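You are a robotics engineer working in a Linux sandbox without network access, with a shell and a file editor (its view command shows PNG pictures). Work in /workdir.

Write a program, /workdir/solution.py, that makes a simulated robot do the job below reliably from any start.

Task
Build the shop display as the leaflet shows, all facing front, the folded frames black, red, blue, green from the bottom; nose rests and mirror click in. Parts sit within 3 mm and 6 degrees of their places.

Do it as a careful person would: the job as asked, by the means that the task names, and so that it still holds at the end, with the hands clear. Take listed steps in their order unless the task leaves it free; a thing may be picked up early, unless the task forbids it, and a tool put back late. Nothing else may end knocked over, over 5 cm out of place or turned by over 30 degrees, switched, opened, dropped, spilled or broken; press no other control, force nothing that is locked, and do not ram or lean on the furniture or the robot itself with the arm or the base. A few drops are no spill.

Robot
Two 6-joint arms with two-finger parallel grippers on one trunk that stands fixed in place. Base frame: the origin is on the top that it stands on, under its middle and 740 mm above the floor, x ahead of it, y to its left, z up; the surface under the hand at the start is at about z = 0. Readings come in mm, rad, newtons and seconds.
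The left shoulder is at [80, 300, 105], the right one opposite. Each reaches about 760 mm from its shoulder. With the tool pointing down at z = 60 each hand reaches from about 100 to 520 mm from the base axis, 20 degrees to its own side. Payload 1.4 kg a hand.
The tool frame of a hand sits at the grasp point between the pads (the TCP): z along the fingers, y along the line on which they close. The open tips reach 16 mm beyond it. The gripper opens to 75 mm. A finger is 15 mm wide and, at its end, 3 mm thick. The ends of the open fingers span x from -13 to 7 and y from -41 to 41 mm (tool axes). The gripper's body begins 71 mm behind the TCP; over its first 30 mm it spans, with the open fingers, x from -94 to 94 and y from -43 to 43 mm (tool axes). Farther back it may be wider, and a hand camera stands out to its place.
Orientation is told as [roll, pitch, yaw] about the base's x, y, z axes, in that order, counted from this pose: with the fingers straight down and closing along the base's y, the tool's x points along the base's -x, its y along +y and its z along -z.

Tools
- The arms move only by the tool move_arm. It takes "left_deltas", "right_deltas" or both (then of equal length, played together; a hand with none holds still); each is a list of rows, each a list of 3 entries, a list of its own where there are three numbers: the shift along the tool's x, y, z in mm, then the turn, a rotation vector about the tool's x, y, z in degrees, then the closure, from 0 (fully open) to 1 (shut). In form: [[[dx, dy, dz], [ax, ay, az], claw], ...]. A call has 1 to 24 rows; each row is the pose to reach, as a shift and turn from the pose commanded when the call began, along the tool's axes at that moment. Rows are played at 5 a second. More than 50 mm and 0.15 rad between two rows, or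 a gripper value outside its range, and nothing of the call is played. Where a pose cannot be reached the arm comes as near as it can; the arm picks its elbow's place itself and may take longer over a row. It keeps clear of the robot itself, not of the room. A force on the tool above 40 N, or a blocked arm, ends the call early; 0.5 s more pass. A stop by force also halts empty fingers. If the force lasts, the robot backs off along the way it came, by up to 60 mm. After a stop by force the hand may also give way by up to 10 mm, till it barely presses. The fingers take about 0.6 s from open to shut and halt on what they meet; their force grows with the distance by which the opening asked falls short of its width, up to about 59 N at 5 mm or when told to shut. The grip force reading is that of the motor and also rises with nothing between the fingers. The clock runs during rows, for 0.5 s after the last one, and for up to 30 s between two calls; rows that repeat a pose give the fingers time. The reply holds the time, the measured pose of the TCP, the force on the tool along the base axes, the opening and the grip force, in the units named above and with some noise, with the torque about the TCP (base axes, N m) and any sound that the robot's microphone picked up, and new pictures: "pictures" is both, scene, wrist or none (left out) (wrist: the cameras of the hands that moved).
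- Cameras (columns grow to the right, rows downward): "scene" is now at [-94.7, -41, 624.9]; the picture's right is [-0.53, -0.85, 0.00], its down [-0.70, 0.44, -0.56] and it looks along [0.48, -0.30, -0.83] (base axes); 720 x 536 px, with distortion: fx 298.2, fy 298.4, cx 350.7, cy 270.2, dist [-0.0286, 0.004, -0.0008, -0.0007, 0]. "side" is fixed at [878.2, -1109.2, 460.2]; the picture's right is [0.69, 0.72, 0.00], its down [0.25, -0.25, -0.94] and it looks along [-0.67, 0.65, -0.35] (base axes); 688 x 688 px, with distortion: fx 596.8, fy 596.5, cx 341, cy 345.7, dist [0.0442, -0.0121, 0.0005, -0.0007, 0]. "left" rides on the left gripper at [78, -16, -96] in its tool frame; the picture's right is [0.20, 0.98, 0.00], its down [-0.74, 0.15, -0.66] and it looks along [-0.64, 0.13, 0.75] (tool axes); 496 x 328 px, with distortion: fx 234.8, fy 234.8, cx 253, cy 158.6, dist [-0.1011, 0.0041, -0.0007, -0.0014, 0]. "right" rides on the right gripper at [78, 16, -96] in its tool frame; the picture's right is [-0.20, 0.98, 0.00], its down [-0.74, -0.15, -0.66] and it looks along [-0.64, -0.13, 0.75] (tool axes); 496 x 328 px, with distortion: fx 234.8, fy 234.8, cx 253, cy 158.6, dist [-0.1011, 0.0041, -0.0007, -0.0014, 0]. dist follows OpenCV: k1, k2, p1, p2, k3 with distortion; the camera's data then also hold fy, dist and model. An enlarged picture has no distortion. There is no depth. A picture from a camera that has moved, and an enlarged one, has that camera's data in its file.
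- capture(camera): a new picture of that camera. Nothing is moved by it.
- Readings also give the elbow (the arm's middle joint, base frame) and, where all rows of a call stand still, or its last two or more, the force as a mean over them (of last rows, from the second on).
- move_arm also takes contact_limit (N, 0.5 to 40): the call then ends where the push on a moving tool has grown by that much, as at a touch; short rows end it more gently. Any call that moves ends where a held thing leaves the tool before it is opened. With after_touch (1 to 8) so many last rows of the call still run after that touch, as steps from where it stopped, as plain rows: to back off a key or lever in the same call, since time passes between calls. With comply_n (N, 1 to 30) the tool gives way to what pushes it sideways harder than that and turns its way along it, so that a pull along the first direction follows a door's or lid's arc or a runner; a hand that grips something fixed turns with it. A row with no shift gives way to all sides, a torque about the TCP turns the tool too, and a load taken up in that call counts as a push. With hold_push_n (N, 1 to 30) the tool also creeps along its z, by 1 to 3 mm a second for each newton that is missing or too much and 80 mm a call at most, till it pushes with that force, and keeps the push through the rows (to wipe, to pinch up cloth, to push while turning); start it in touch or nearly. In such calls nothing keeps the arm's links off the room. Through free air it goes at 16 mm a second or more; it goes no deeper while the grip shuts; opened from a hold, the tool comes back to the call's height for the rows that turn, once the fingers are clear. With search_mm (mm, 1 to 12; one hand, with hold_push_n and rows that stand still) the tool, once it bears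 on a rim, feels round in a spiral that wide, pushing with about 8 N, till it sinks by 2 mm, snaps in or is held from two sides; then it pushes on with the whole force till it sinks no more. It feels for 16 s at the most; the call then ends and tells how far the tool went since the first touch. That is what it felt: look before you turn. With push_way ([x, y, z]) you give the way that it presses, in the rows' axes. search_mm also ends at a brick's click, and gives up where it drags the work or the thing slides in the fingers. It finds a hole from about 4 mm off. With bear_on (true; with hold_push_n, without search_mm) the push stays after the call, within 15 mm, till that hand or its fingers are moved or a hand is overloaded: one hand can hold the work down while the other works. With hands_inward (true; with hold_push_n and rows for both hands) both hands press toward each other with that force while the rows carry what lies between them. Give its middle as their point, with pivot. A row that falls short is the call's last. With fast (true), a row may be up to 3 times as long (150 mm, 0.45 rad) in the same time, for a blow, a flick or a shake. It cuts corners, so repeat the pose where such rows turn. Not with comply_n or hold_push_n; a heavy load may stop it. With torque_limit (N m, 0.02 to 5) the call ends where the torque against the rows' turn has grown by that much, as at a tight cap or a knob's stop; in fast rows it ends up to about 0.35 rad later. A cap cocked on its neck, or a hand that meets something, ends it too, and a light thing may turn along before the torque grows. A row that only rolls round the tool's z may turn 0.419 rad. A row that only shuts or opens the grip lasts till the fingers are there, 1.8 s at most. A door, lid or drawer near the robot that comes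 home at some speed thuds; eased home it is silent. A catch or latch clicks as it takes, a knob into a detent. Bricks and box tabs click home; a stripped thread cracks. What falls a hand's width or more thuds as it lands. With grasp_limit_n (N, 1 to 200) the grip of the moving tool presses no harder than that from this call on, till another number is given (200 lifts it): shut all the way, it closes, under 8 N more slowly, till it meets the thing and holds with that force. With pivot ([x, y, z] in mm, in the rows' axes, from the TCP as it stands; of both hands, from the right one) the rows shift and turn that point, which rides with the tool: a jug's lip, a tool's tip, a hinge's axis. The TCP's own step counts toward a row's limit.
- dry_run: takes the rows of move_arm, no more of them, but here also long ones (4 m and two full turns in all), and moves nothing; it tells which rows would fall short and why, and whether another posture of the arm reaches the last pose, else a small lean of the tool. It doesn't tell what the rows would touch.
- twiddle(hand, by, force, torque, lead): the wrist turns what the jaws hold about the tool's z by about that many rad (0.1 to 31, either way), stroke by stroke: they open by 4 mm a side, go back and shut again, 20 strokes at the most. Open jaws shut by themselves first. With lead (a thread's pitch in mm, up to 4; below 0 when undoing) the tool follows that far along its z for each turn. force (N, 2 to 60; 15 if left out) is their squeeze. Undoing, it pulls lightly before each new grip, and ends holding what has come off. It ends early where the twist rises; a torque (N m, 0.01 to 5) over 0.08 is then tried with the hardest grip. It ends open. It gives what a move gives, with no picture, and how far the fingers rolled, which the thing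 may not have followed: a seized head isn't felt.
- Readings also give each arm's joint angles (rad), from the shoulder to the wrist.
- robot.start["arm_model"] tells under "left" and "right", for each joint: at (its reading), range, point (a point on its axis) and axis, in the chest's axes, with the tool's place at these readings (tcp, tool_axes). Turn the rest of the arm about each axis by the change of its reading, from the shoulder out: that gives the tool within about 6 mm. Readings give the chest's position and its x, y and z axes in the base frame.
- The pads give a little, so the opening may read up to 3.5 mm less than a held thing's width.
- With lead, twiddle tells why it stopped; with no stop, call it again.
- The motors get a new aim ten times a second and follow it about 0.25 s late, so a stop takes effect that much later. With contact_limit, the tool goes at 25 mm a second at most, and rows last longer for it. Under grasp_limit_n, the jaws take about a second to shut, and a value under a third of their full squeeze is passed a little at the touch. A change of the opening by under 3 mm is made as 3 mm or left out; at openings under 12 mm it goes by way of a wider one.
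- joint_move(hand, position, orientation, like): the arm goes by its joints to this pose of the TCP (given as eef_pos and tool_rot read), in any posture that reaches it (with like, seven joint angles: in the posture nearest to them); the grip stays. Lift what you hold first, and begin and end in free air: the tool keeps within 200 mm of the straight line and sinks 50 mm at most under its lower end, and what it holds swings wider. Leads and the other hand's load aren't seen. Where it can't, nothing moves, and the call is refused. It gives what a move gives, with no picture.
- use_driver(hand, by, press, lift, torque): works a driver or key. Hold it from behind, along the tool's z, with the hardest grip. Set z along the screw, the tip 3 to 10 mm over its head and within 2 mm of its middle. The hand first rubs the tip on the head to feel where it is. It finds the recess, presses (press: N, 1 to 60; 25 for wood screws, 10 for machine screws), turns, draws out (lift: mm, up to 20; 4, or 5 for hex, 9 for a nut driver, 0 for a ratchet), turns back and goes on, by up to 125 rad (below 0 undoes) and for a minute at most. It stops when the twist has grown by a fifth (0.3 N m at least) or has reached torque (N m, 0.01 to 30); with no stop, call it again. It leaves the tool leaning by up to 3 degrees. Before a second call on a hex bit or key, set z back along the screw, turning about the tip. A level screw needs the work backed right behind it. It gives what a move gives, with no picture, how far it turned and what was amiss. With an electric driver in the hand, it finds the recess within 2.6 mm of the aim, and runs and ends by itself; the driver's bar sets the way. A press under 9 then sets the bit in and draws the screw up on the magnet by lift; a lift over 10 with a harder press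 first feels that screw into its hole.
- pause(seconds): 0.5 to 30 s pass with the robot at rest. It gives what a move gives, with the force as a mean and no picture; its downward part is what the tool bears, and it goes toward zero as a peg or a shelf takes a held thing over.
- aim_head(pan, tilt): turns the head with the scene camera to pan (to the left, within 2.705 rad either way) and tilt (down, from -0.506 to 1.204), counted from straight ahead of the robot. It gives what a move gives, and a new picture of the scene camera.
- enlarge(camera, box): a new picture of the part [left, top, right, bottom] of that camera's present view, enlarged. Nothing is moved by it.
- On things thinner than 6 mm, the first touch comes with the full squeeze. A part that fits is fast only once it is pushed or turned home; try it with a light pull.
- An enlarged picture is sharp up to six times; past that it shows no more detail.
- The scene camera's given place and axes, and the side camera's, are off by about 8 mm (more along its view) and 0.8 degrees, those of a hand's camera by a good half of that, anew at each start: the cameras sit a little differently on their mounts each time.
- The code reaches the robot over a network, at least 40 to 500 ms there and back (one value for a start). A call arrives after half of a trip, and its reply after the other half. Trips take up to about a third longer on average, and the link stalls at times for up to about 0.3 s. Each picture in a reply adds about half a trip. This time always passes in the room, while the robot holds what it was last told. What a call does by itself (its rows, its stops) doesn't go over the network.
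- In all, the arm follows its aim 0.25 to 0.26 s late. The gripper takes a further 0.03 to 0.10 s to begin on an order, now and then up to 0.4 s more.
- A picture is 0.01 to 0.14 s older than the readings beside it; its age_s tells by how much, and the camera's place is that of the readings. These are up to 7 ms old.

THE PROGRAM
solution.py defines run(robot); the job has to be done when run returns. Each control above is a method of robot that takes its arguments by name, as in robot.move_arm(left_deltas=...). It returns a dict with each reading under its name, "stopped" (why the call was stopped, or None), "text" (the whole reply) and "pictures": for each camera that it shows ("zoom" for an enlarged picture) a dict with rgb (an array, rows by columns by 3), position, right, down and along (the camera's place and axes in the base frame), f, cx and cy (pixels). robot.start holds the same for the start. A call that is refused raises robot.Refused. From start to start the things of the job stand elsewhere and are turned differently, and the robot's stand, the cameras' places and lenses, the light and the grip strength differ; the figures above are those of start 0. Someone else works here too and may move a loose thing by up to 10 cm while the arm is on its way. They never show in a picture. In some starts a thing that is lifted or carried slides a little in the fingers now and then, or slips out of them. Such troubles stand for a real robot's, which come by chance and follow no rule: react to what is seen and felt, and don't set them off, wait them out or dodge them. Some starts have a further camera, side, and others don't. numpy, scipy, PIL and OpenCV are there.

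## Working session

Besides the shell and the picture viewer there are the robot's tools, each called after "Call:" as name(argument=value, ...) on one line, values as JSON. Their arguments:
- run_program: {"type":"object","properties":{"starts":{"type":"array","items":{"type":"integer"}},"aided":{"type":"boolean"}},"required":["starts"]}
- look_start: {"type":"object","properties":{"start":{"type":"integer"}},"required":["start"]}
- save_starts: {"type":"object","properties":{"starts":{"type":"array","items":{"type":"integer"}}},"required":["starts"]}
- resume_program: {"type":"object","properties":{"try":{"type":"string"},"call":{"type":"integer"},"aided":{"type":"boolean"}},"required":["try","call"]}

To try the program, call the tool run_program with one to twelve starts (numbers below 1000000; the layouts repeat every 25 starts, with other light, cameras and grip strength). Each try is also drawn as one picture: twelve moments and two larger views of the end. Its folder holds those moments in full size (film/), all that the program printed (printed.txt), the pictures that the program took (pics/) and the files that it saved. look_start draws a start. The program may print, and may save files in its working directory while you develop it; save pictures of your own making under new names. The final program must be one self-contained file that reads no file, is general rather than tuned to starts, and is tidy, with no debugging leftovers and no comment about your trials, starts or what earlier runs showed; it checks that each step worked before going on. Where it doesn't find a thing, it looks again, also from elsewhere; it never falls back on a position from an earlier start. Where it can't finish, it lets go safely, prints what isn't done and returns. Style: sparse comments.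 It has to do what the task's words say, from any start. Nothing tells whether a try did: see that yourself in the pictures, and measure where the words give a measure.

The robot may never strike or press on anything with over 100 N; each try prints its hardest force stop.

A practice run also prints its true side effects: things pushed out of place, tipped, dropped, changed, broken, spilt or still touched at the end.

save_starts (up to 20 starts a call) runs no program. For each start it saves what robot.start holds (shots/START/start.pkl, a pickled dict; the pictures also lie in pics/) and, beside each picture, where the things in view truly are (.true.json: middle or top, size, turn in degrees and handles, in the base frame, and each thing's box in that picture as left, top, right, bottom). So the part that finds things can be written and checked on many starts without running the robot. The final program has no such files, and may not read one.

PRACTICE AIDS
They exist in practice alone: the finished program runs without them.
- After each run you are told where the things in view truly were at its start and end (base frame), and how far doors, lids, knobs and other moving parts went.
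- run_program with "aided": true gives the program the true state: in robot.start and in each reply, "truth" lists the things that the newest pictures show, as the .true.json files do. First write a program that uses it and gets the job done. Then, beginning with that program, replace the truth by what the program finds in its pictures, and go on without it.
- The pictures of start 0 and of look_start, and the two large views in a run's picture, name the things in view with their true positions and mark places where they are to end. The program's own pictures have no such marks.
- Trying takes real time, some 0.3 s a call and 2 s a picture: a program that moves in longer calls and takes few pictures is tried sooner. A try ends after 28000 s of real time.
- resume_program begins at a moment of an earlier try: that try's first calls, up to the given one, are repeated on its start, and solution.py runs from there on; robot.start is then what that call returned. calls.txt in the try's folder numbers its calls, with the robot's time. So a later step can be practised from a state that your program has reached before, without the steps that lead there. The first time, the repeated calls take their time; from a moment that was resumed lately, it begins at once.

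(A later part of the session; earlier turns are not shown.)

```bash
cd /workdir && cat src/e_rig.py
```

```text
# ---------------------------------------------------------------- seeing the bench

BENCH_AREA = np.array([[70, -830], [490, 230]])
POLE = Shape([rod([0, 0, 0], [0, 0, 60], 48, UNKNOWN, 8), rod([0, 0, 60], [-130, 0, 520], 25, UNKNOWN, 8)])
BEHIND = Shape([prism([(90, 0), (-70, 270), (-250, 0)], 1, -1000, -430, UNKNOWN)])


def pixel_grid(low, high, step):
    return np.stack(np.meshgrid(np.arange(low[0], high[0], step), np.arange(low[1], high[1], step)), -1)


def balanced(view):
    """The picture, scaled so that the bench has its usual colour."""
    rgb = view.smooth[::3, ::3].reshape(-1, 3)
    green = rgb[(rgb[:, 1] > 1.3 * rgb[:, 0]) & (rgb[:, 1] > rgb[:, 2])]
    return view.smooth * (BENCH.top / np.median(green, axis=0) if len(green) else 1)


def frame_colour(view, frame, bodies):
    """Name of the colour that the view shows on the frame."""
    uv = view.project(apply(frame.world(), frame.shape.corners))[0]
    low, high = np.clip([uv.min(0), uv.max(0) + 1], 0, view.size).astype(int)
    grid = pixel_grid(low, high, max(int((high - low).max()) // 160, 1))
    own = trace(bodies, view.camera.world()[:3, 3], view.rays(grid.reshape(-1, 2)))[1] == bodies.index(frame)
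    core = cv2.erode(own.reshape(grid.shape[:2]).astype(np.uint8), np.ones((3, 3))) > 0
    if core.sum() < 20:
        return None
    r, g, b = np.log(balanced(view)[grid[core][:, 1], grid[core][:, 0]] + 4).T
    red, blue = np.median(r - g), np.median(b - g)
    return 'red' if red > 0.25 else 'blue' if blue > 0.15 else 'black' if red + blue > -1.05 else 'green'


class Finder:
    """Proposes places on the bench for groups of bodies, by how their colours match some views."""

    CELL = 90
    SHIFTS = pixel_grid((-45, -45), (45, 45), 4.5).reshape(-1, 2)

    def __init__(self, views, known):
        self.views, self.maps, self.tones, self.bare = views, {}, {}, {}
        known = [Node(body.name, body.shape.hull, body.world()) for body in known]
        for view in views:
            self.tones[view] = tone(balanced(view)).astype(np.float32)
            grid = pixel_grid((0, 0), view.size, 4)
            bare = trace(known, view.camera.world()[:3, 3], view.rays(grid.reshape(-1, 2)))[1].reshape(grid.shape[:2]) < 0
            bare = cv2.erode(cv2.resize(bare.astype(np.float32), tuple((view.size - 2).tolist())), np.ones((3, 3)))
            self.bare[view] = np.pad(bare, 1)

    def likeness(self, view, colour):
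        key = view, *np.round(tone(colour) * 5)
        if key not in self.maps:
            d = self.tones[view] - tone(colour).astype(np.float32)
            level = d.mean(-1)
            self.maps[key] = np.exp(-((d - level[..., None]) ** 2).sum(-1) / 0.04 - level ** 2 / 0.3) * self.bare[view]
        return self.maps[key]

    def strokes(self, view):
        """Where the view shows thin dark things."""
        if view not in self.maps:
            green = self.tones[view][..., 1]
            size = int(8 * view.f[0] / view.camera.world()[2, 3]) | 1
            depth = cv2.morphologyEx(green, cv2.MORPH_BLACKHAT, cv2.getStructuringElement(cv2.MORPH_ELLIPSE, (size, size)))
            self.maps[view] = cv2.GaussianBlur(np.clip(depth / 0.2 - 0.3, 0, 1.6), (0, 0), size / 10) * self.bare[view]
        return self.maps[view]

    def scores(self, view, points, colours, thin):
        """For every shift of the points, how much more they fall on their colours than on the bench."""
        uv = view.project(points + np.eye(3, k=-1)[:, None])[0].astype(np.float32)
        uv = uv[0] + np.tensordot(self.SHIFTS.astype(np.float32), uv[1:] - uv[0], 1)
        if thin:
            return view.read(uv, self.strokes(view)).mean(1)
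        total, keys = -view.read(uv, self.likeness(view, BENCH.top)).sum(1), np.round(tone(colours) * 5) @ [1, 100, 10000]
        for key, i in zip(*np.unique(keys, return_index=True)):
            total += view.read(uv[:, keys == key], self.likeness(view, colours[i])).sum(1)
        return total / len(points)

    def exposure(self, view, points):
        """How well the view shows these points."""
        clear = view.read(view.project(points[None])[0], self.bare[view])[0] * view.inside(points)
        return clear.mean() + 0.2 * view.inside(points, 25).mean()

    def best(self, bodies, centre, yaw):
        """Best score and pose of the bodies' common root within one cell, at one turn."""
        root = bodies[0].line()[-1]
        root.T = pose(centre, rz(yaw))
        corners = np.vstack([apply(body.world(), body.shape.corners) for body in bodies])
        view = max(self.views, key=lambda view: self.exposure(view, corners))
        uv, z = view.project(corners)
        if z.min() < 30 or not view.inside(corners).any():
            return 0, root.T, view
        pitch, eye = np.ptp(uv, axis=0).prod() ** 0.5 / 36, view.camera.world()[:3, 3]
        grid = pixel_grid(uv.min(0) - 3 * pitch, uv.max(0) + 3 * pitch, pitch)
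        rays = view.rays(grid.reshape(-1, 2))
        depth, which, colour = trace(bodies, eye, rays)[:3]
        own = (which >= 0).reshape(grid.shape[:2]).astype(np.uint8)
        on, off = (k[np.linspace(0, len(k) - 1, 80).astype(int)] for k in map(np.flatnonzero, (own, cv2.dilate(own, np.ones((5, 5))) > own)))
        points, thin = eye + rays * depth[:, None], bodies[0].name in FRAME_COLOURS
        scores = self.scores(view, points[on], colour[on], thin)
        scores -= self.scores(view, points[off], np.tile(np.median(colour[on], 0), (80, 1)), thin)
        return scores.max(), pose(centre + np.r_[self.SHIFTS[scores.argmax()], 0], rz(yaw)), view

    def guesses(self, bodies, turn):
        """Distinct (score, pose, view), best first, with the root turned by up to so many degrees either way."""
        size = max(body.shape.radius for body in bodies)
        cells = pixel_grid(*(BENCH_AREA + self.CELL / 2), self.CELL).reshape(-1, 2) @ np.eye(2, 3)
        rough, fine = (np.outer(np.arange(0, turn, step), [1, -1]).ravel()[1:] for step in (22, min(400 / size, 6)))
        cells = sorted(cells, key=lambda c: -max(self.best(bodies, c, yaw)[0] for yaw in rough))[:8]
        guesses = []
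        for guess in sorted((self.best(bodies, c, yaw) for c in cells for yaw in fine), key=lambda g: -g[0]):
            if all(np.linalg.norm(gap(guess[1], g[1]) * [1, 1, 1, 0, 0, 40]) > 22 for g in guesses):
                guesses.append(guess)
        return guesses


class Rig:
    """The robot, and what it believes about the things on the bench."""

    def __init__(self, robot):
        self.robot, self.belief, self.things, self.heard = robot, Belief(), [], ''
        self.right, self.left = self.arms = Arm(self, 'right'), Arm(self, 'left')
        pictures = robot.start['pictures']
        self.head = Node('scene', T=camera_pose(pictures['scene']))
        self.belief.reset(self.head, spread([8, 8, 14], 0.9))
        self.wide = {camera: View(pictures[camera.name], camera) for camera in (self.head, self.right.camera, self.left.camera)}
        for arm in self.arms:
            self.learn([self.wide[arm.camera]], arm.fingers)

    def call(self, name, **arguments):
        reply = getattr(self.robot, name)(**arguments)
        self.heard += str(reply.get('heard', ''))
        if 'right_eef_pos' in reply:
            for arm in self.arms:
                arm.read(reply)
        return reply

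    def bodies(self):
        return self.things + self.right.bodies() + self.left.bodies()

    def obstacles(self, arm, but=()):
        bodies = [b for b in self.bodies() if b not in but and b not in arm.links and arm.hand not in b.line()]
        return [body.placed() for body in bodies] + [(POLE, np.eye(4)), (BEHIND, np.eye(4))]

    def picture(self, camera, points=None, most=6.0):
        """A view from the camera, enlarged as far as the points allow."""
        wide = self.wide[camera]
        if points is not None:
            uv, z = wide.project(np.array(points))
            uv = np.clip(uv[z > 15], 0, wide.size)
            if len(uv):
                half = wide.size / 2 * np.clip((np.ptp(uv, axis=0) / wide.size).max() + 0.04, 1 / most, 1)
                centre = np.clip((uv.min(0) + uv.max(0)) / 2, half, wide.size - half)
                box = np.r_[centre - half, centre + half].astype(int).tolist()
                return View(self.call('enlarge', camera=camera.name, box=box)['pictures']['zoom'], camera)
        return View(self.call('capture', camera=camera.name)['pictures'][camera.name], camera)

    def survey(self):
        """Overlapping views of the whole bench from the head."""
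        (x0, y0), (x1, y1) = BENCH_AREA
        bands = np.linspace(y0, y1 - 520, 3)
        return [self.picture(self.head, [(x, y + dy, 0) for x in (x0, x1) for dy in (0, 520)]) for y in bands]

    def match(self, views, shown, focus=None):
        """Fit of the shown bodies to the views; it moves them till it is accepted or undone."""
        bodies = self.bodies()
        fit = self.belief.fit(views, bodies + [body for body in shown if body not in bodies], shown)
        fit.search(shown)
        if focus in shown and fit.refine([body for body in shown if body is not focus], 8):
            fit.search([focus])
        fit.refine(shown, 8)
        fit.refine(shown, 4)
        return fit

    def look(self, arm, focus):
        """Learns from the hand's and the head's view of a thing and its surroundings; returns the fit."""
        points = apply(focus.world(), focus.shape.hull.corners)
        middle, size = points.mean(0), np.ptp(points, axis=0).max()
        self.call('pause', seconds=0.5)
        views = [self.picture(self.head, np.vstack([points, middle + 55 * np.vstack([np.eye(3), -np.eye(3)])]))]
        if arm:
            views.append(self.picture(arm.camera))
            if size < 150:
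                views.append(self.picture(arm.camera, points, 2.5))
        return self.learn(views, [thing for thing in self.things if np.linalg.norm(thing.world()[:3, 3] - middle) < 330], focus)

    def learn(self, views, shown, focus=None):
        """Accepts the fit of those bodies that the views bear out."""
        fit = first = self.match(views, shown, focus)
        doubtful = [body for body in shown if fit.laid(body) > 10 and fit.firmness(body) < 0.35]
        if doubtful:
            fit.undo()
            fit = self.match(views, [body for body in shown if body not in doubtful], focus)
            fit.support.update({body: first.support[body] for body in doubtful})
        if fit.share() > 0.5:
            self.belief.accept(fit)
        else:
            fit.undo()
            fit.support = {}
        self.latest = fit
        return fit

    def plausible(self, fit, upset):
        """Whether the bodies of a trial fit are borne out, are mostly in sight, and have room where they stand."""
        bodies, view = fit.shown, fit.views[0]
        thin = bodies[0].name in FRAME_COLOURS
        in_sight = sum(len(marks.edge) for marks in fit.marks) / max(sum(len(Marks(view, body, bodies, 7).edge) for body in bodies), 40)
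        lifted = [(body.shape, raised(body.world(), 15 if upset else 3)) for body in bodies]
        clear = all(distance(lifted, [thing.placed()], 1) > (-6 if thing.name in FRAME_COLOURS else 0) for thing in self.things)
        borne_out = fit.share() > (0.52 if thin else 0.6) and in_sight > (0.6 if thin or upset else 0.3)
        borne_out &= not thin or fit.share() * fit.laid(bodies[0]) > 40
        return borne_out and clear and (not thin or frame_colour(view, bodies[0], fit.bodies) == bodies[0].name)

    def find(self, bodies, views, upset):
        """Searches the views for bodies that ride on one root; tells whether it has put them where they are.

        Things that may be upset are sought at any turn, and also propped up on others.
        """
        root, trials, thin = bodies[0].line()[-1], [], bodies[0].name in FRAME_COLOURS
        stance = spread([8, 8, 9], [5, 5, 4]) if upset else spread([5, 5, 0.2], [0.15, 0.15, 4])
        for score, T, view in Finder(views, self.bodies()).guesses(bodies, 180 if upset else 35)[:6 if thin or upset else 3]:
            if score < (0.06 if thin else 0.15) or any(trial[0] > 1 for trial in trials):
                break
            root.T = T
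            if thin or upset:
                view = self.picture(view.camera, np.vstack([apply(body.world(), body.shape.hull.corners * 1.2) for body in bodies]), 4)
            self.belief.reset(root, stance)
            fit = self.match([view], bodies)
            if self.plausible(fit, upset):
                trials.append((fit.share() + score / 2 + 0.2 * thin, T, view))
            fit.undo()
        if trials:
            _, root.T, view = max(trials, key=lambda trial: trial[0])
            rough = self.match([view], bodies)
            found = [node.T for node in rough.free]
            rough.undo()
            self.belief.loosen(root, spread([60, 60, 0], [0, 0, 20]))
            fit = self.belief.fit([view], rough.bodies, bodies)
            for node, T in zip(fit.free, found):
                node.T = T
            fit.refine(bodies, 4)
            self.belief.accept(fit)
        return bool(trials)
```

```bash
cd /workdir && cat src/d_arm.py
```

```text
# ---------------------------------------------------------------- the arms

FRICTION = np.array([8, 20, 17, 14, 11, 11]) * 1e-3
STIFFNESS = np.array([80, 80, 80, 10, 10, 10.0])
LEVERS = np.array([380, 380, 330, 200, 180, 100.0])
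OPEN = 75.0
ROOM = 22.0


class Trouble(Exception):
    """A step did not work out."""


class Hand(Node):
    """The true tool frame, from the joint readings and what has been learnt of their errors.

    The errors are, six each: the arm's footing, the joints' zeros, their give under gravity,
    the gripper's mount, and a remainder that holds for the present posture only.
    """

    COV = np.diag(np.concatenate([np.diag(spread(3, 1)), np.full(6, 0.03) ** 2, np.array([0.1, 1, 1.5, 8, 15, 0.1]) ** 2 * 1e-6,
                                  np.diag(spread(0.5, 0.2)), np.diag(spread(0.5, 0.15))]))

    def __init__(self, name, shape, chain):
        super().__init__(name, shape)
        self.chain, self.q = chain, chain.at
        self.errors = np.zeros(30)
        self.errors[12:18] = np.array([0, 0.5, 1, 10, 15, 0]) * 1e-3

    def weight(self, q):
        """Torque of gravity on each joint, in N m."""
        T, p, axes = self.chain.frames(q)
        mass = np.array([0, 1.2, 1, 0.4, 0.4, 0.7])[:, None]
        centres = np.array([p[0], (p[1] + p[2]) / 2, (p[2] + p[3]) / 2, p[4], p[5], apply(T, [-44, 0, -90])])
        moment = np.cumsum((mass * centres)[::-1], 0)[::-1] - np.cumsum(mass[::-1], 0)[::-1] * p
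        return (np.cross(moment, [0, 0, -9.81e-3]) * axes).sum(1)

    def bent(self, q):
        return q + self.errors[6:12] + self.errors[12:18] * self.weight(q)

    def footing(self):
        foot = self.chain.point[0]
        return pose(foot + self.errors[:3], rot(self.errors[3:6])) @ pose(-foot)

    def links(self, q):
        """True motion of the links, and the true tool frame, at these readings."""
        links = self.footing() @ self.chain.links(self.bent(q))
        return links, moved(links[5] @ self.chain.tool, self.errors[18:24] + self.errors[24:])

    def joints(self, goal, seed=None):
        """Readings at which the tool truly lies at the goal, and the miss."""
        q, miss = self.chain.solve(goal) if seed is None else (seed, 0)
        for most in (50, 3, 3):
            if miss < most:
                q, miss = self.chain.ik(goal @ inv(self.links(q)[1]) @ self.chain.fk(q), q)
        return q, miss

    def sensitivity(self):
        J = self.chain.jacobian(self.bent(self.q))[1]
        foot = np.eye(6)
        foot[:3, 3:] = np.cross(np.eye(3), self.T[:3, 3] - self.chain.point[0]).T
        local = np.kron(np.eye(2), self.T[:3, :3].T)
        return np.hstack([local @ foot, local @ J, local @ J * self.weight(self.q), np.eye(6), np.eye(6)])

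    def correct(self, step):
        self.errors = self.errors + step
        self.T = self.links(self.q)[1]


class Link(Node):
    def __init__(self, shape, hand, index):
        super().__init__('link', shape)
        self.hand, self.index, self.key = hand, index, None
        self.home = inv(hand.chain.links(REFERENCE)[index])

    def world(self):
        key = self.hand.q.tobytes() + self.hand.errors.tobytes()
        if key != self.key:
            self.key, self.T = key, self.hand.links(self.hand.q)[0][self.index] @ self.home
        return self.T


class Arm:
    """Plans and plays the motion of one arm. Postures are given as the joint readings to be reached."""

    def __init__(self, rig, side):
        start = rig.robot.start
        self.rig, self.side, self.belief = rig, side, rig.belief
        self.chain = Chain(start['arm_model'][side], np.array(start['chest position']))
        self.hand = Hand(side + ' hand', hand_shape(1 if side == 'right' else -1), self.chain)
        self.fingers = [Node('finger', finger_shape(s), parent=self.hand) for s in (1, -1)]
        self.links = [Link(shape, self.hand, k) for k, shape in enumerate(link_shapes(self.chain.point[0] * [1, 1, 0]))]
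        self.camera = Node(side, T=inv(self.pose_read(start)) @ camera_pose(start['pictures'][side]), parent=self.hand)
        self.belief.reset(self.hand, Hand.COV)
        self.belief.reset(self.camera, spread(4.5, 0.5))
        self.aim, self.sag = None, np.zeros(6)
        self.drag = np.tile(FRICTION, (2, 1))
        self.width, self.load, self.hold = OPEN, None, None
        self.read(start)

    @property
    def q(self):
        return self.hand.q

    def pose_read(self, reply):
        turn = Rotation.from_euler('xyz', reply[self.side + '_tool_rot']).as_matrix()
        return pose(reply[self.side + '_eef_pos'], turn @ DOWN)

    def read(self, reply):
        q = np.array(reply[self.side + '_joint angles'])[MOVING]
        T, J = self.chain.jacobian(q)
        weight = np.repeat([1 / 0.12, 1 / 8e-4], 3)
        J = J * weight[:, None]
        q = q + np.linalg.solve(J.T @ J + np.eye(6) / 6e-4 ** 2, J.T @ (gap(T, self.pose_read(reply)) * weight))
        keep = np.r_[np.ones(24), np.full(6, math.exp(-np.abs(q - self.q).max() / 0.4))]
        self.belief.fade(self.hand, keep, Hand.COV)
        self.hand.q = q
        self.hand.correct((keep - 1) * self.hand.errors)
        self.opening, self.force = reply[self.side + '_opening'], np.array(reply[self.side + '_wrist_force'])
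        for finger, s in zip(self.fingers, (1, -1)):
            finger.T = pose([0, s * self.opening / 2, 0])

    def holds(self):
        return bool(self.load) and self.opening > 0.35 * self.hold.thick

    def bodies(self):
        return self.links + [self.hand] + self.fingers

    def outline(self, q, width, load=None):
        """Shapes and poses of the moving links, the hand and its load (shape, pose in the hand) in a posture."""
        links, T = self.hand.links(q)
        parts = [(link.shape, links[link.index] @ link.home) for link in self.links[1:]] + [(self.hand.shape, T)]
        parts += [(finger.shape, T @ pose([0, s * width / 2, 0])) for finger, s in zip(self.fingers, (1, -1))]
        return parts + ([(load[0], T @ load[1])] if load else [])

    # ------------------------------------------------------------ playing rows

    def sync(self):
        """Makes the commanded posture known, at the start and after a stop."""
        aim = np.clip(self.q + self.sag, self.chain.low + 0.005, self.chain.high - 0.005)
        T = self.chain.fk(aim)
        self.rig.call('joint_move', hand=self.side, position=T[:3, 3].tolist(), like=np.insert(aim, 2, 0).tolist(),
                      orientation=Rotation.from_matrix(T[:3, :3] @ DOWN).as_euler('xyz').tolist())
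        self.aim = aim

    def play(self, aims, stride=1, **options):
        """Commands the postures, one a row."""
        if self.aim is None:
            self.sync()
        rows, last = [], self.aim
        for aim in np.clip(aims, self.chain.low + 0.002, self.chain.high - 0.002):
            step = gap(self.chain.fk(last), self.chain.fk(aim))
            n = int(max(np.linalg.norm(step[:3]) / 46, np.linalg.norm(step[3:]) / 0.14, np.abs(aim - last).max() / 0.2) / stride) + 1
            rows += list(np.linspace(last, aim, n + 1)[1:])
            last = aim
        for part in np.array_split(rows, -(-len(rows) // 24)):
            steps = [step_of(self.chain.fk(self.aim), self.chain.fk(aim)) for aim in part]
            deltas = [[d[:3].tolist(), np.degrees(d[3:]).tolist(), 1 - self.width / OPEN] for d in steps]
            reply = self.rig.call('move_arm', **{self.side + '_deltas': deltas}, **options)
            self.aim = None if reply['stopped'] else part[-1]
            if reply['stopped']:
                raise Trouble(f"the {self.side} arm was stopped: {reply['stopped']}")
        if min(map(self.slack, rows)) < 2:
            self.aim = None

    def friction(self, q):
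        """How far each joint's command must run ahead of it; the shoulder's grows with its load."""
        return FRICTION + np.eye(6)[1] * 1.25e-3 * (abs(self.hand.weight(q)[1]) - 9)

    def lead(self, sign):
        """The like, as last felt here, for joints that turn with these signs."""
        return sign * np.where(sign > 0, *self.drag)

    def follow(self, path):
        """Runs through the postures, each joint commanded ahead by its friction, and ends at ease."""
        lead = np.tanh(np.diff(path, axis=0, prepend=[self.q]) / 4e-4) * [self.friction(q) for q in path]
        self.play(np.vstack([path + lead, path[-1] + lead[-1], path[-1]]) + self.sag)
        self.drag = np.tile(self.friction(self.q), (2, 1))
        if (np.abs(path[-1] - self.q) > self.drag[0] + 0.02).any():
            self.aim = None

    def slide(self, goal, step=3):
        """Goes along a line to the goal; joints that hardly have to turn stay where friction holds them."""
        path = self.straight(goal, step)
        sign = np.sign(path[-1] - self.q) * (np.abs(path[-1] - self.q) > 3e-3)
        self.play(np.where(sign, path + [path[-1]] * 2, self.q) + self.lead(sign) + self.sag)

    def trim(self, goal, way, points, tolerance, dipping=False):
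        """Draws a few joints back and brings them up again, till the tool's points lie as they would at the goal.

        Before a dip, it matters little where the shoulder stands.
        """
        for attempt in range(9):
            J = self.chain.jacobian(self.hand.bent(self.q))[1]
            moves = np.array([np.c_[np.eye(3), np.cross(np.eye(3), p).T] for p in points @ goal[:3, :3].T])
            middle = moves.mean(0)
            weights = np.vstack([middle, *((moves - middle) * [[1], [1], [0.4]] / len(moves) ** 0.5), 14 * np.eye(3, 6, 3)])
            if dipping:
                along = unit(weights @ J[:, 1])
                weights -= 0.87 * np.outer(along, along @ weights)
            miss, A = weights @ gap(self.hand.T, goal), weights @ J
            if np.linalg.norm(miss) < tolerance * (1 + 0.08 * attempt):
                break
            plans = []
            for chosen in itertools.product((0, 1), repeat=6):
                if 0 < sum(chosen) < 4:
                    B = A * chosen
                    step = np.linalg.solve(B.T @ B + 100 * np.eye(6), B.T @ miss)
                    plans.append((np.sum((miss - B @ step) ** 2) + np.sum((1e-3 * B) ** 2), step, np.array(chosen)))
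            _, step, chosen = min(plans, key=lambda plan: plan[0])
            inward = way @ middle @ J / np.linalg.norm(middle @ J, axis=0)
            sign, q = np.sign(np.where(np.abs(inward) > 0.3, inward, step)) * chosen, self.q + step
            back, ahead = q - sign * 5e-3 + 1.3 * self.lead(-sign), q + self.lead(sign)
            self.play(np.array([back] * 3 + [ahead - sign * 4e-3] + [ahead] * 4) + self.sag)
            self.drag += 0.4 * np.clip(sign * (q - self.q), -0.01, 0.01) * [sign > 0, sign < 0]

    def dip(self, angle):
        """Lowers or lifts the arm by its shoulder alone, which strays least; it pushes a few newtons at the most."""
        sign = np.eye(6)[1] * np.sign(angle)
        goal, extra = self.q + sign * abs(angle), 0
        for _ in range(3):
            ramp = np.linspace(0, 1, 4)[[0, 1, 2, 3, 3, 3], None]
            self.play(self.q + sign * ((goal - self.q) @ sign * ramp + extra) + self.lead(sign) + self.sag)
            if (goal - self.q) @ sign < 3e-3:
                break
            extra += 5e-3

    def give(self, q, point, force=-UP, twist=0):
        """How far each joint yields when the arm exerts a force (N) on a point, and a twist (N mm) about the upright."""
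        T, J = self.chain.jacobian(q)
        return J.T @ np.r_[force, np.cross(point - T[:3, 3], force) + twist * UP] / 1000 / STIFFNESS

    def strength(self, q, point):
        """The hardest push that can be commanded before the robot would take the hand to be too near its own arm."""
        give = self.give(q, point)
        return next((force for force in range(0, 44, 2) if self.slack(q + give * (force + 2)) < -1), 44)

    def push(self, force, point):
        """Bears down on a point for a moment."""
        effort = np.interp(range(1, 25), [0, 11, 12, 23], [0, 1, 1, 0]) * min(force, self.strength(self.q, point))
        with contextlib.suppress(Trouble):
            self.play(self.q + self.sag + np.outer(effort, self.give(self.q, point)))

    def tug(self, goal, force, twist):
        """Pulls at a pose, so briefly that a thing which breaks loose does not slide far."""
        q, give = self.straight(goal, 50)[-1], self.give(self.q, goal[:3, 3], force, twist)
        self.play(q + self.sag + np.outer([0.25, 0.45, 0.55, 1, 0.4, 0.1, 0, 0], give), stride=2.8, fast=True)

    def settle(self, q, size=2.0, n=6):
        """Rocks the joints into the middle of their friction, and learns how far they sag."""
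        aims = [q + self.friction(q) * [1, 1, -1, 1, 1, 1] * a * (-1) ** k for k, a in enumerate(np.linspace(size, 0.9, n)) for _ in range(2)]
        self.play(np.array(aims + [q] * 2) + self.sag)
        self.sag = np.clip(self.sag + 0.6 * (q - self.q), -0.02, 0.02)

    def straight(self, goal, step):
        """Postures along the straight line to a pose."""
        d, q, path = gap(self.hand.T, goal), self.q, []
        n = int(max(np.linalg.norm(d[:3]), 200 * np.linalg.norm(d[3:])) / step) + 1
        for k in range(1, n + 1):
            q, miss = self.hand.joints(nudge(self.hand.T, d * k / n), q)
            if miss > 6:
                raise Trouble(f'the {self.side} arm cannot follow a line')
            path.append(q)
        return path

    def grip(self, width, force=None):
        self.width = min(max(width, 0), OPEN)
        self.play([self.q + self.sag] * (7 if force else 3), **({'grasp_limit_n': force} if force else {}))

    # ------------------------------------------------------------ planning

    def reached(self, poses):
        """Posture for the first of the poses that the joints reach with ease, else for the last."""
        for T in poses:
            q, miss = self.hand.joints(T)
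            if miss < 0.5 and self.chain.margin(q) > 0.03 and self.slack(q) > 8:
                break
        return q

    def slack(self, q):
        """How much nearer to its own upper arm the robot would let the hand's camera, body and fingertips come."""
        links = self.chain.links(q)
        T = inv(links[1] @ self.links[1].home) @ links[5] @ self.chain.tool
        p = apply(T, [self.camera.T[:3, 3] + [10, 0, -14], [0, 0, -72], [0, 0, 10]])
        p -= np.r_[self.chain.point[0][:2], 0] + [20, 0, 105]
        p[:, 2] -= np.clip(p[:, 2], 0, 264)
        return (np.linalg.norm(p, axis=1) - [58, 78, 80]).min()

    def room(self, q, obstacles):
        load = self.load and (self.load.shape, self.load.T)
        outline = self.outline(q, max(self.opening, self.width), load)
        return min(1.6 * distance(outline[:2], obstacles, ROOM + 3), distance(outline[2:], obstacles, ROOM + 18), 2 * self.slack(q))

    def travel(self, goal):
        """Goes to a posture, slowly where there is little room; a load is carried on a short, low way."""
        space = Space(self, goal)
        way = next(filter(None, (space.route(ROOM * share) for share in (1, 0.6, 0.36))), None)
        if not way:
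            raise Trouble(f'no clear way for the {self.side} arm')
        if self.load:
            way = space.tightened(way)
        path = []
        for k, (a, b) in enumerate(zip(way, way[1:])):
            length, done = span(a, b), 0
            first, last = space.pace(way, k), space.pace(way, k + 1)
            while done < length:
                room = self.room(a + (b - a) * done / length, space.obstacles)
                done += min(6 + 1.2 * max(room, 0), first + 8 + 0.8 * done, last + 0.55 * (length - done))
                path.append(a + (b - a) * min(done / length, 1))
        if path:
            self.follow(path)


def span(a, b):
    """Roughly how far an arm moves between two postures."""
    return np.linalg.norm((a - b) * LEVERS)


class Space:
    """The free postures of an arm that is to go to a goal. Near the way's two ends, less room has to do."""

    def __init__(self, arm, goal):
        self.arm, self.obstacles = arm, arm.rig.obstacles(arm)
        self.ends = [(q, arm.room(q, self.obstacles)) for q in (arm.q, goal)]
        if self.ends[1][1] < 0:
            raise Trouble(f'no room for the {arm.side} arm where it is to go')

    def reach(self, a, b, room):
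        """The farthest posture toward b that is come to freely."""
        done, length = 0, span(a, b)
        while done < length:
            q = a + (b - a) * done / length
            spare = self.arm.room(q, self.obstacles) - min([room] + [there - 0.7 + 0.06 * span(q, end) for end, there in self.ends])
            if spare < 0:
                return a + (b - a) * max(done - 20, 0) / length
            done += 7 + spare
        return b

    def free(self, a, b, room):
        return self.reach(a, b, room) is b

    def route(self, room):
        """Corners of a way with that much room, if there is one: two trees grown till they meet."""
        chain, rng = self.arm.chain, np.random.default_rng(0)
        trees, low, high = [[[q]] for q, _ in self.ends], chain.low + 0.03, chain.high - 0.03
        for k in range(260):
            home, away = trees[k % 2], trees[1 - k % 2]
            q = root = home[0][0]
            if 0 < k < 13:
                T = chain.fk(root)
                back, up, ahead = ((0, 40, 0), (50, 0, 0), (0, 90, 0), (40, 40, 60), (0, 160, 0), (60, 0, 130))[(k - 1) // 2]
                q = np.clip(chain.ik(nudge(T, np.r_[[ahead, 0, up] - back * T[:3, 2], 0, 0, 0]), root)[0], low, high)
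            elif k:
                q = root + (away[0][0] - root) * rng.uniform(0, 1) ** 2
                q = np.clip(q + rng.uniform(0.2, 1.3) * rng.normal([0, -0.2, 0, 0.15, 0, 0], [0.25, 0.3, 0.35, 0.3, 0.2, 0.2]), low, high)
            branch = min(home, key=lambda branch: span(branch[-1], q))
            q = self.reach(branch[-1], q, room)
            if k and span(q, branch[-1]) < 5:
                continue
            home.append(branch + [q])
            other = min(away, key=lambda branch: span(branch[-1], q))
            if self.free(other[-1], q, room):
                return self.pruned((home[-1] + other[::-1])[::-1 if k % 2 else 1], room)
        return None

    def pruned(self, way, room):
        kept = [0]
        while kept[-1] < len(way) - 1:
            later = range(len(way) - 1, kept[-1] + 1, -1)
            kept.append(next((j for j in later if self.free(way[kept[-1]], way[j], room)), kept[-1] + 1))
        return [way[j] for j in kept]

    def tightened(self, way):
        """The way drawn taut like a string, with ample room."""
        for halved in (False, True, True):
            if halved:
                way = way[:1] + [q for a, b in zip(way, way[1:]) for q in ([(a + b) / 2, b] if span(a, b) > 120 else [b])]
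            for k in list(range(1, len(way) - 1)) * 4:
                a, b = way[k - 1], way[k + 1]
                pull = a + (b - a) * span(a, way[k]) / (span(a, way[k]) + span(way[k], b)) - way[k]
                for q in (way[k] + share * pull for share in (1, 0.5, 0.2) if span(share * pull, 0) > 6):
                    if self.free(q, a, ROOM + 4) and self.free(q, b, ROOM + 4):
                        way[k] = q
                        break
        return way

    @staticmethod
    def pace(way, k):
        """Length of a row at a corner: short where the way bends sharply, and at its ends."""
        if not 0 < k < len(way) - 1:
            return 6
        before, after = ((way[j + 1] - way[j]) * LEVERS / max(span(way[j + 1], way[j]), 1e-6) for j in (k - 1, k))
        return 8 / max(np.linalg.norm(after - before), 0.2)
```

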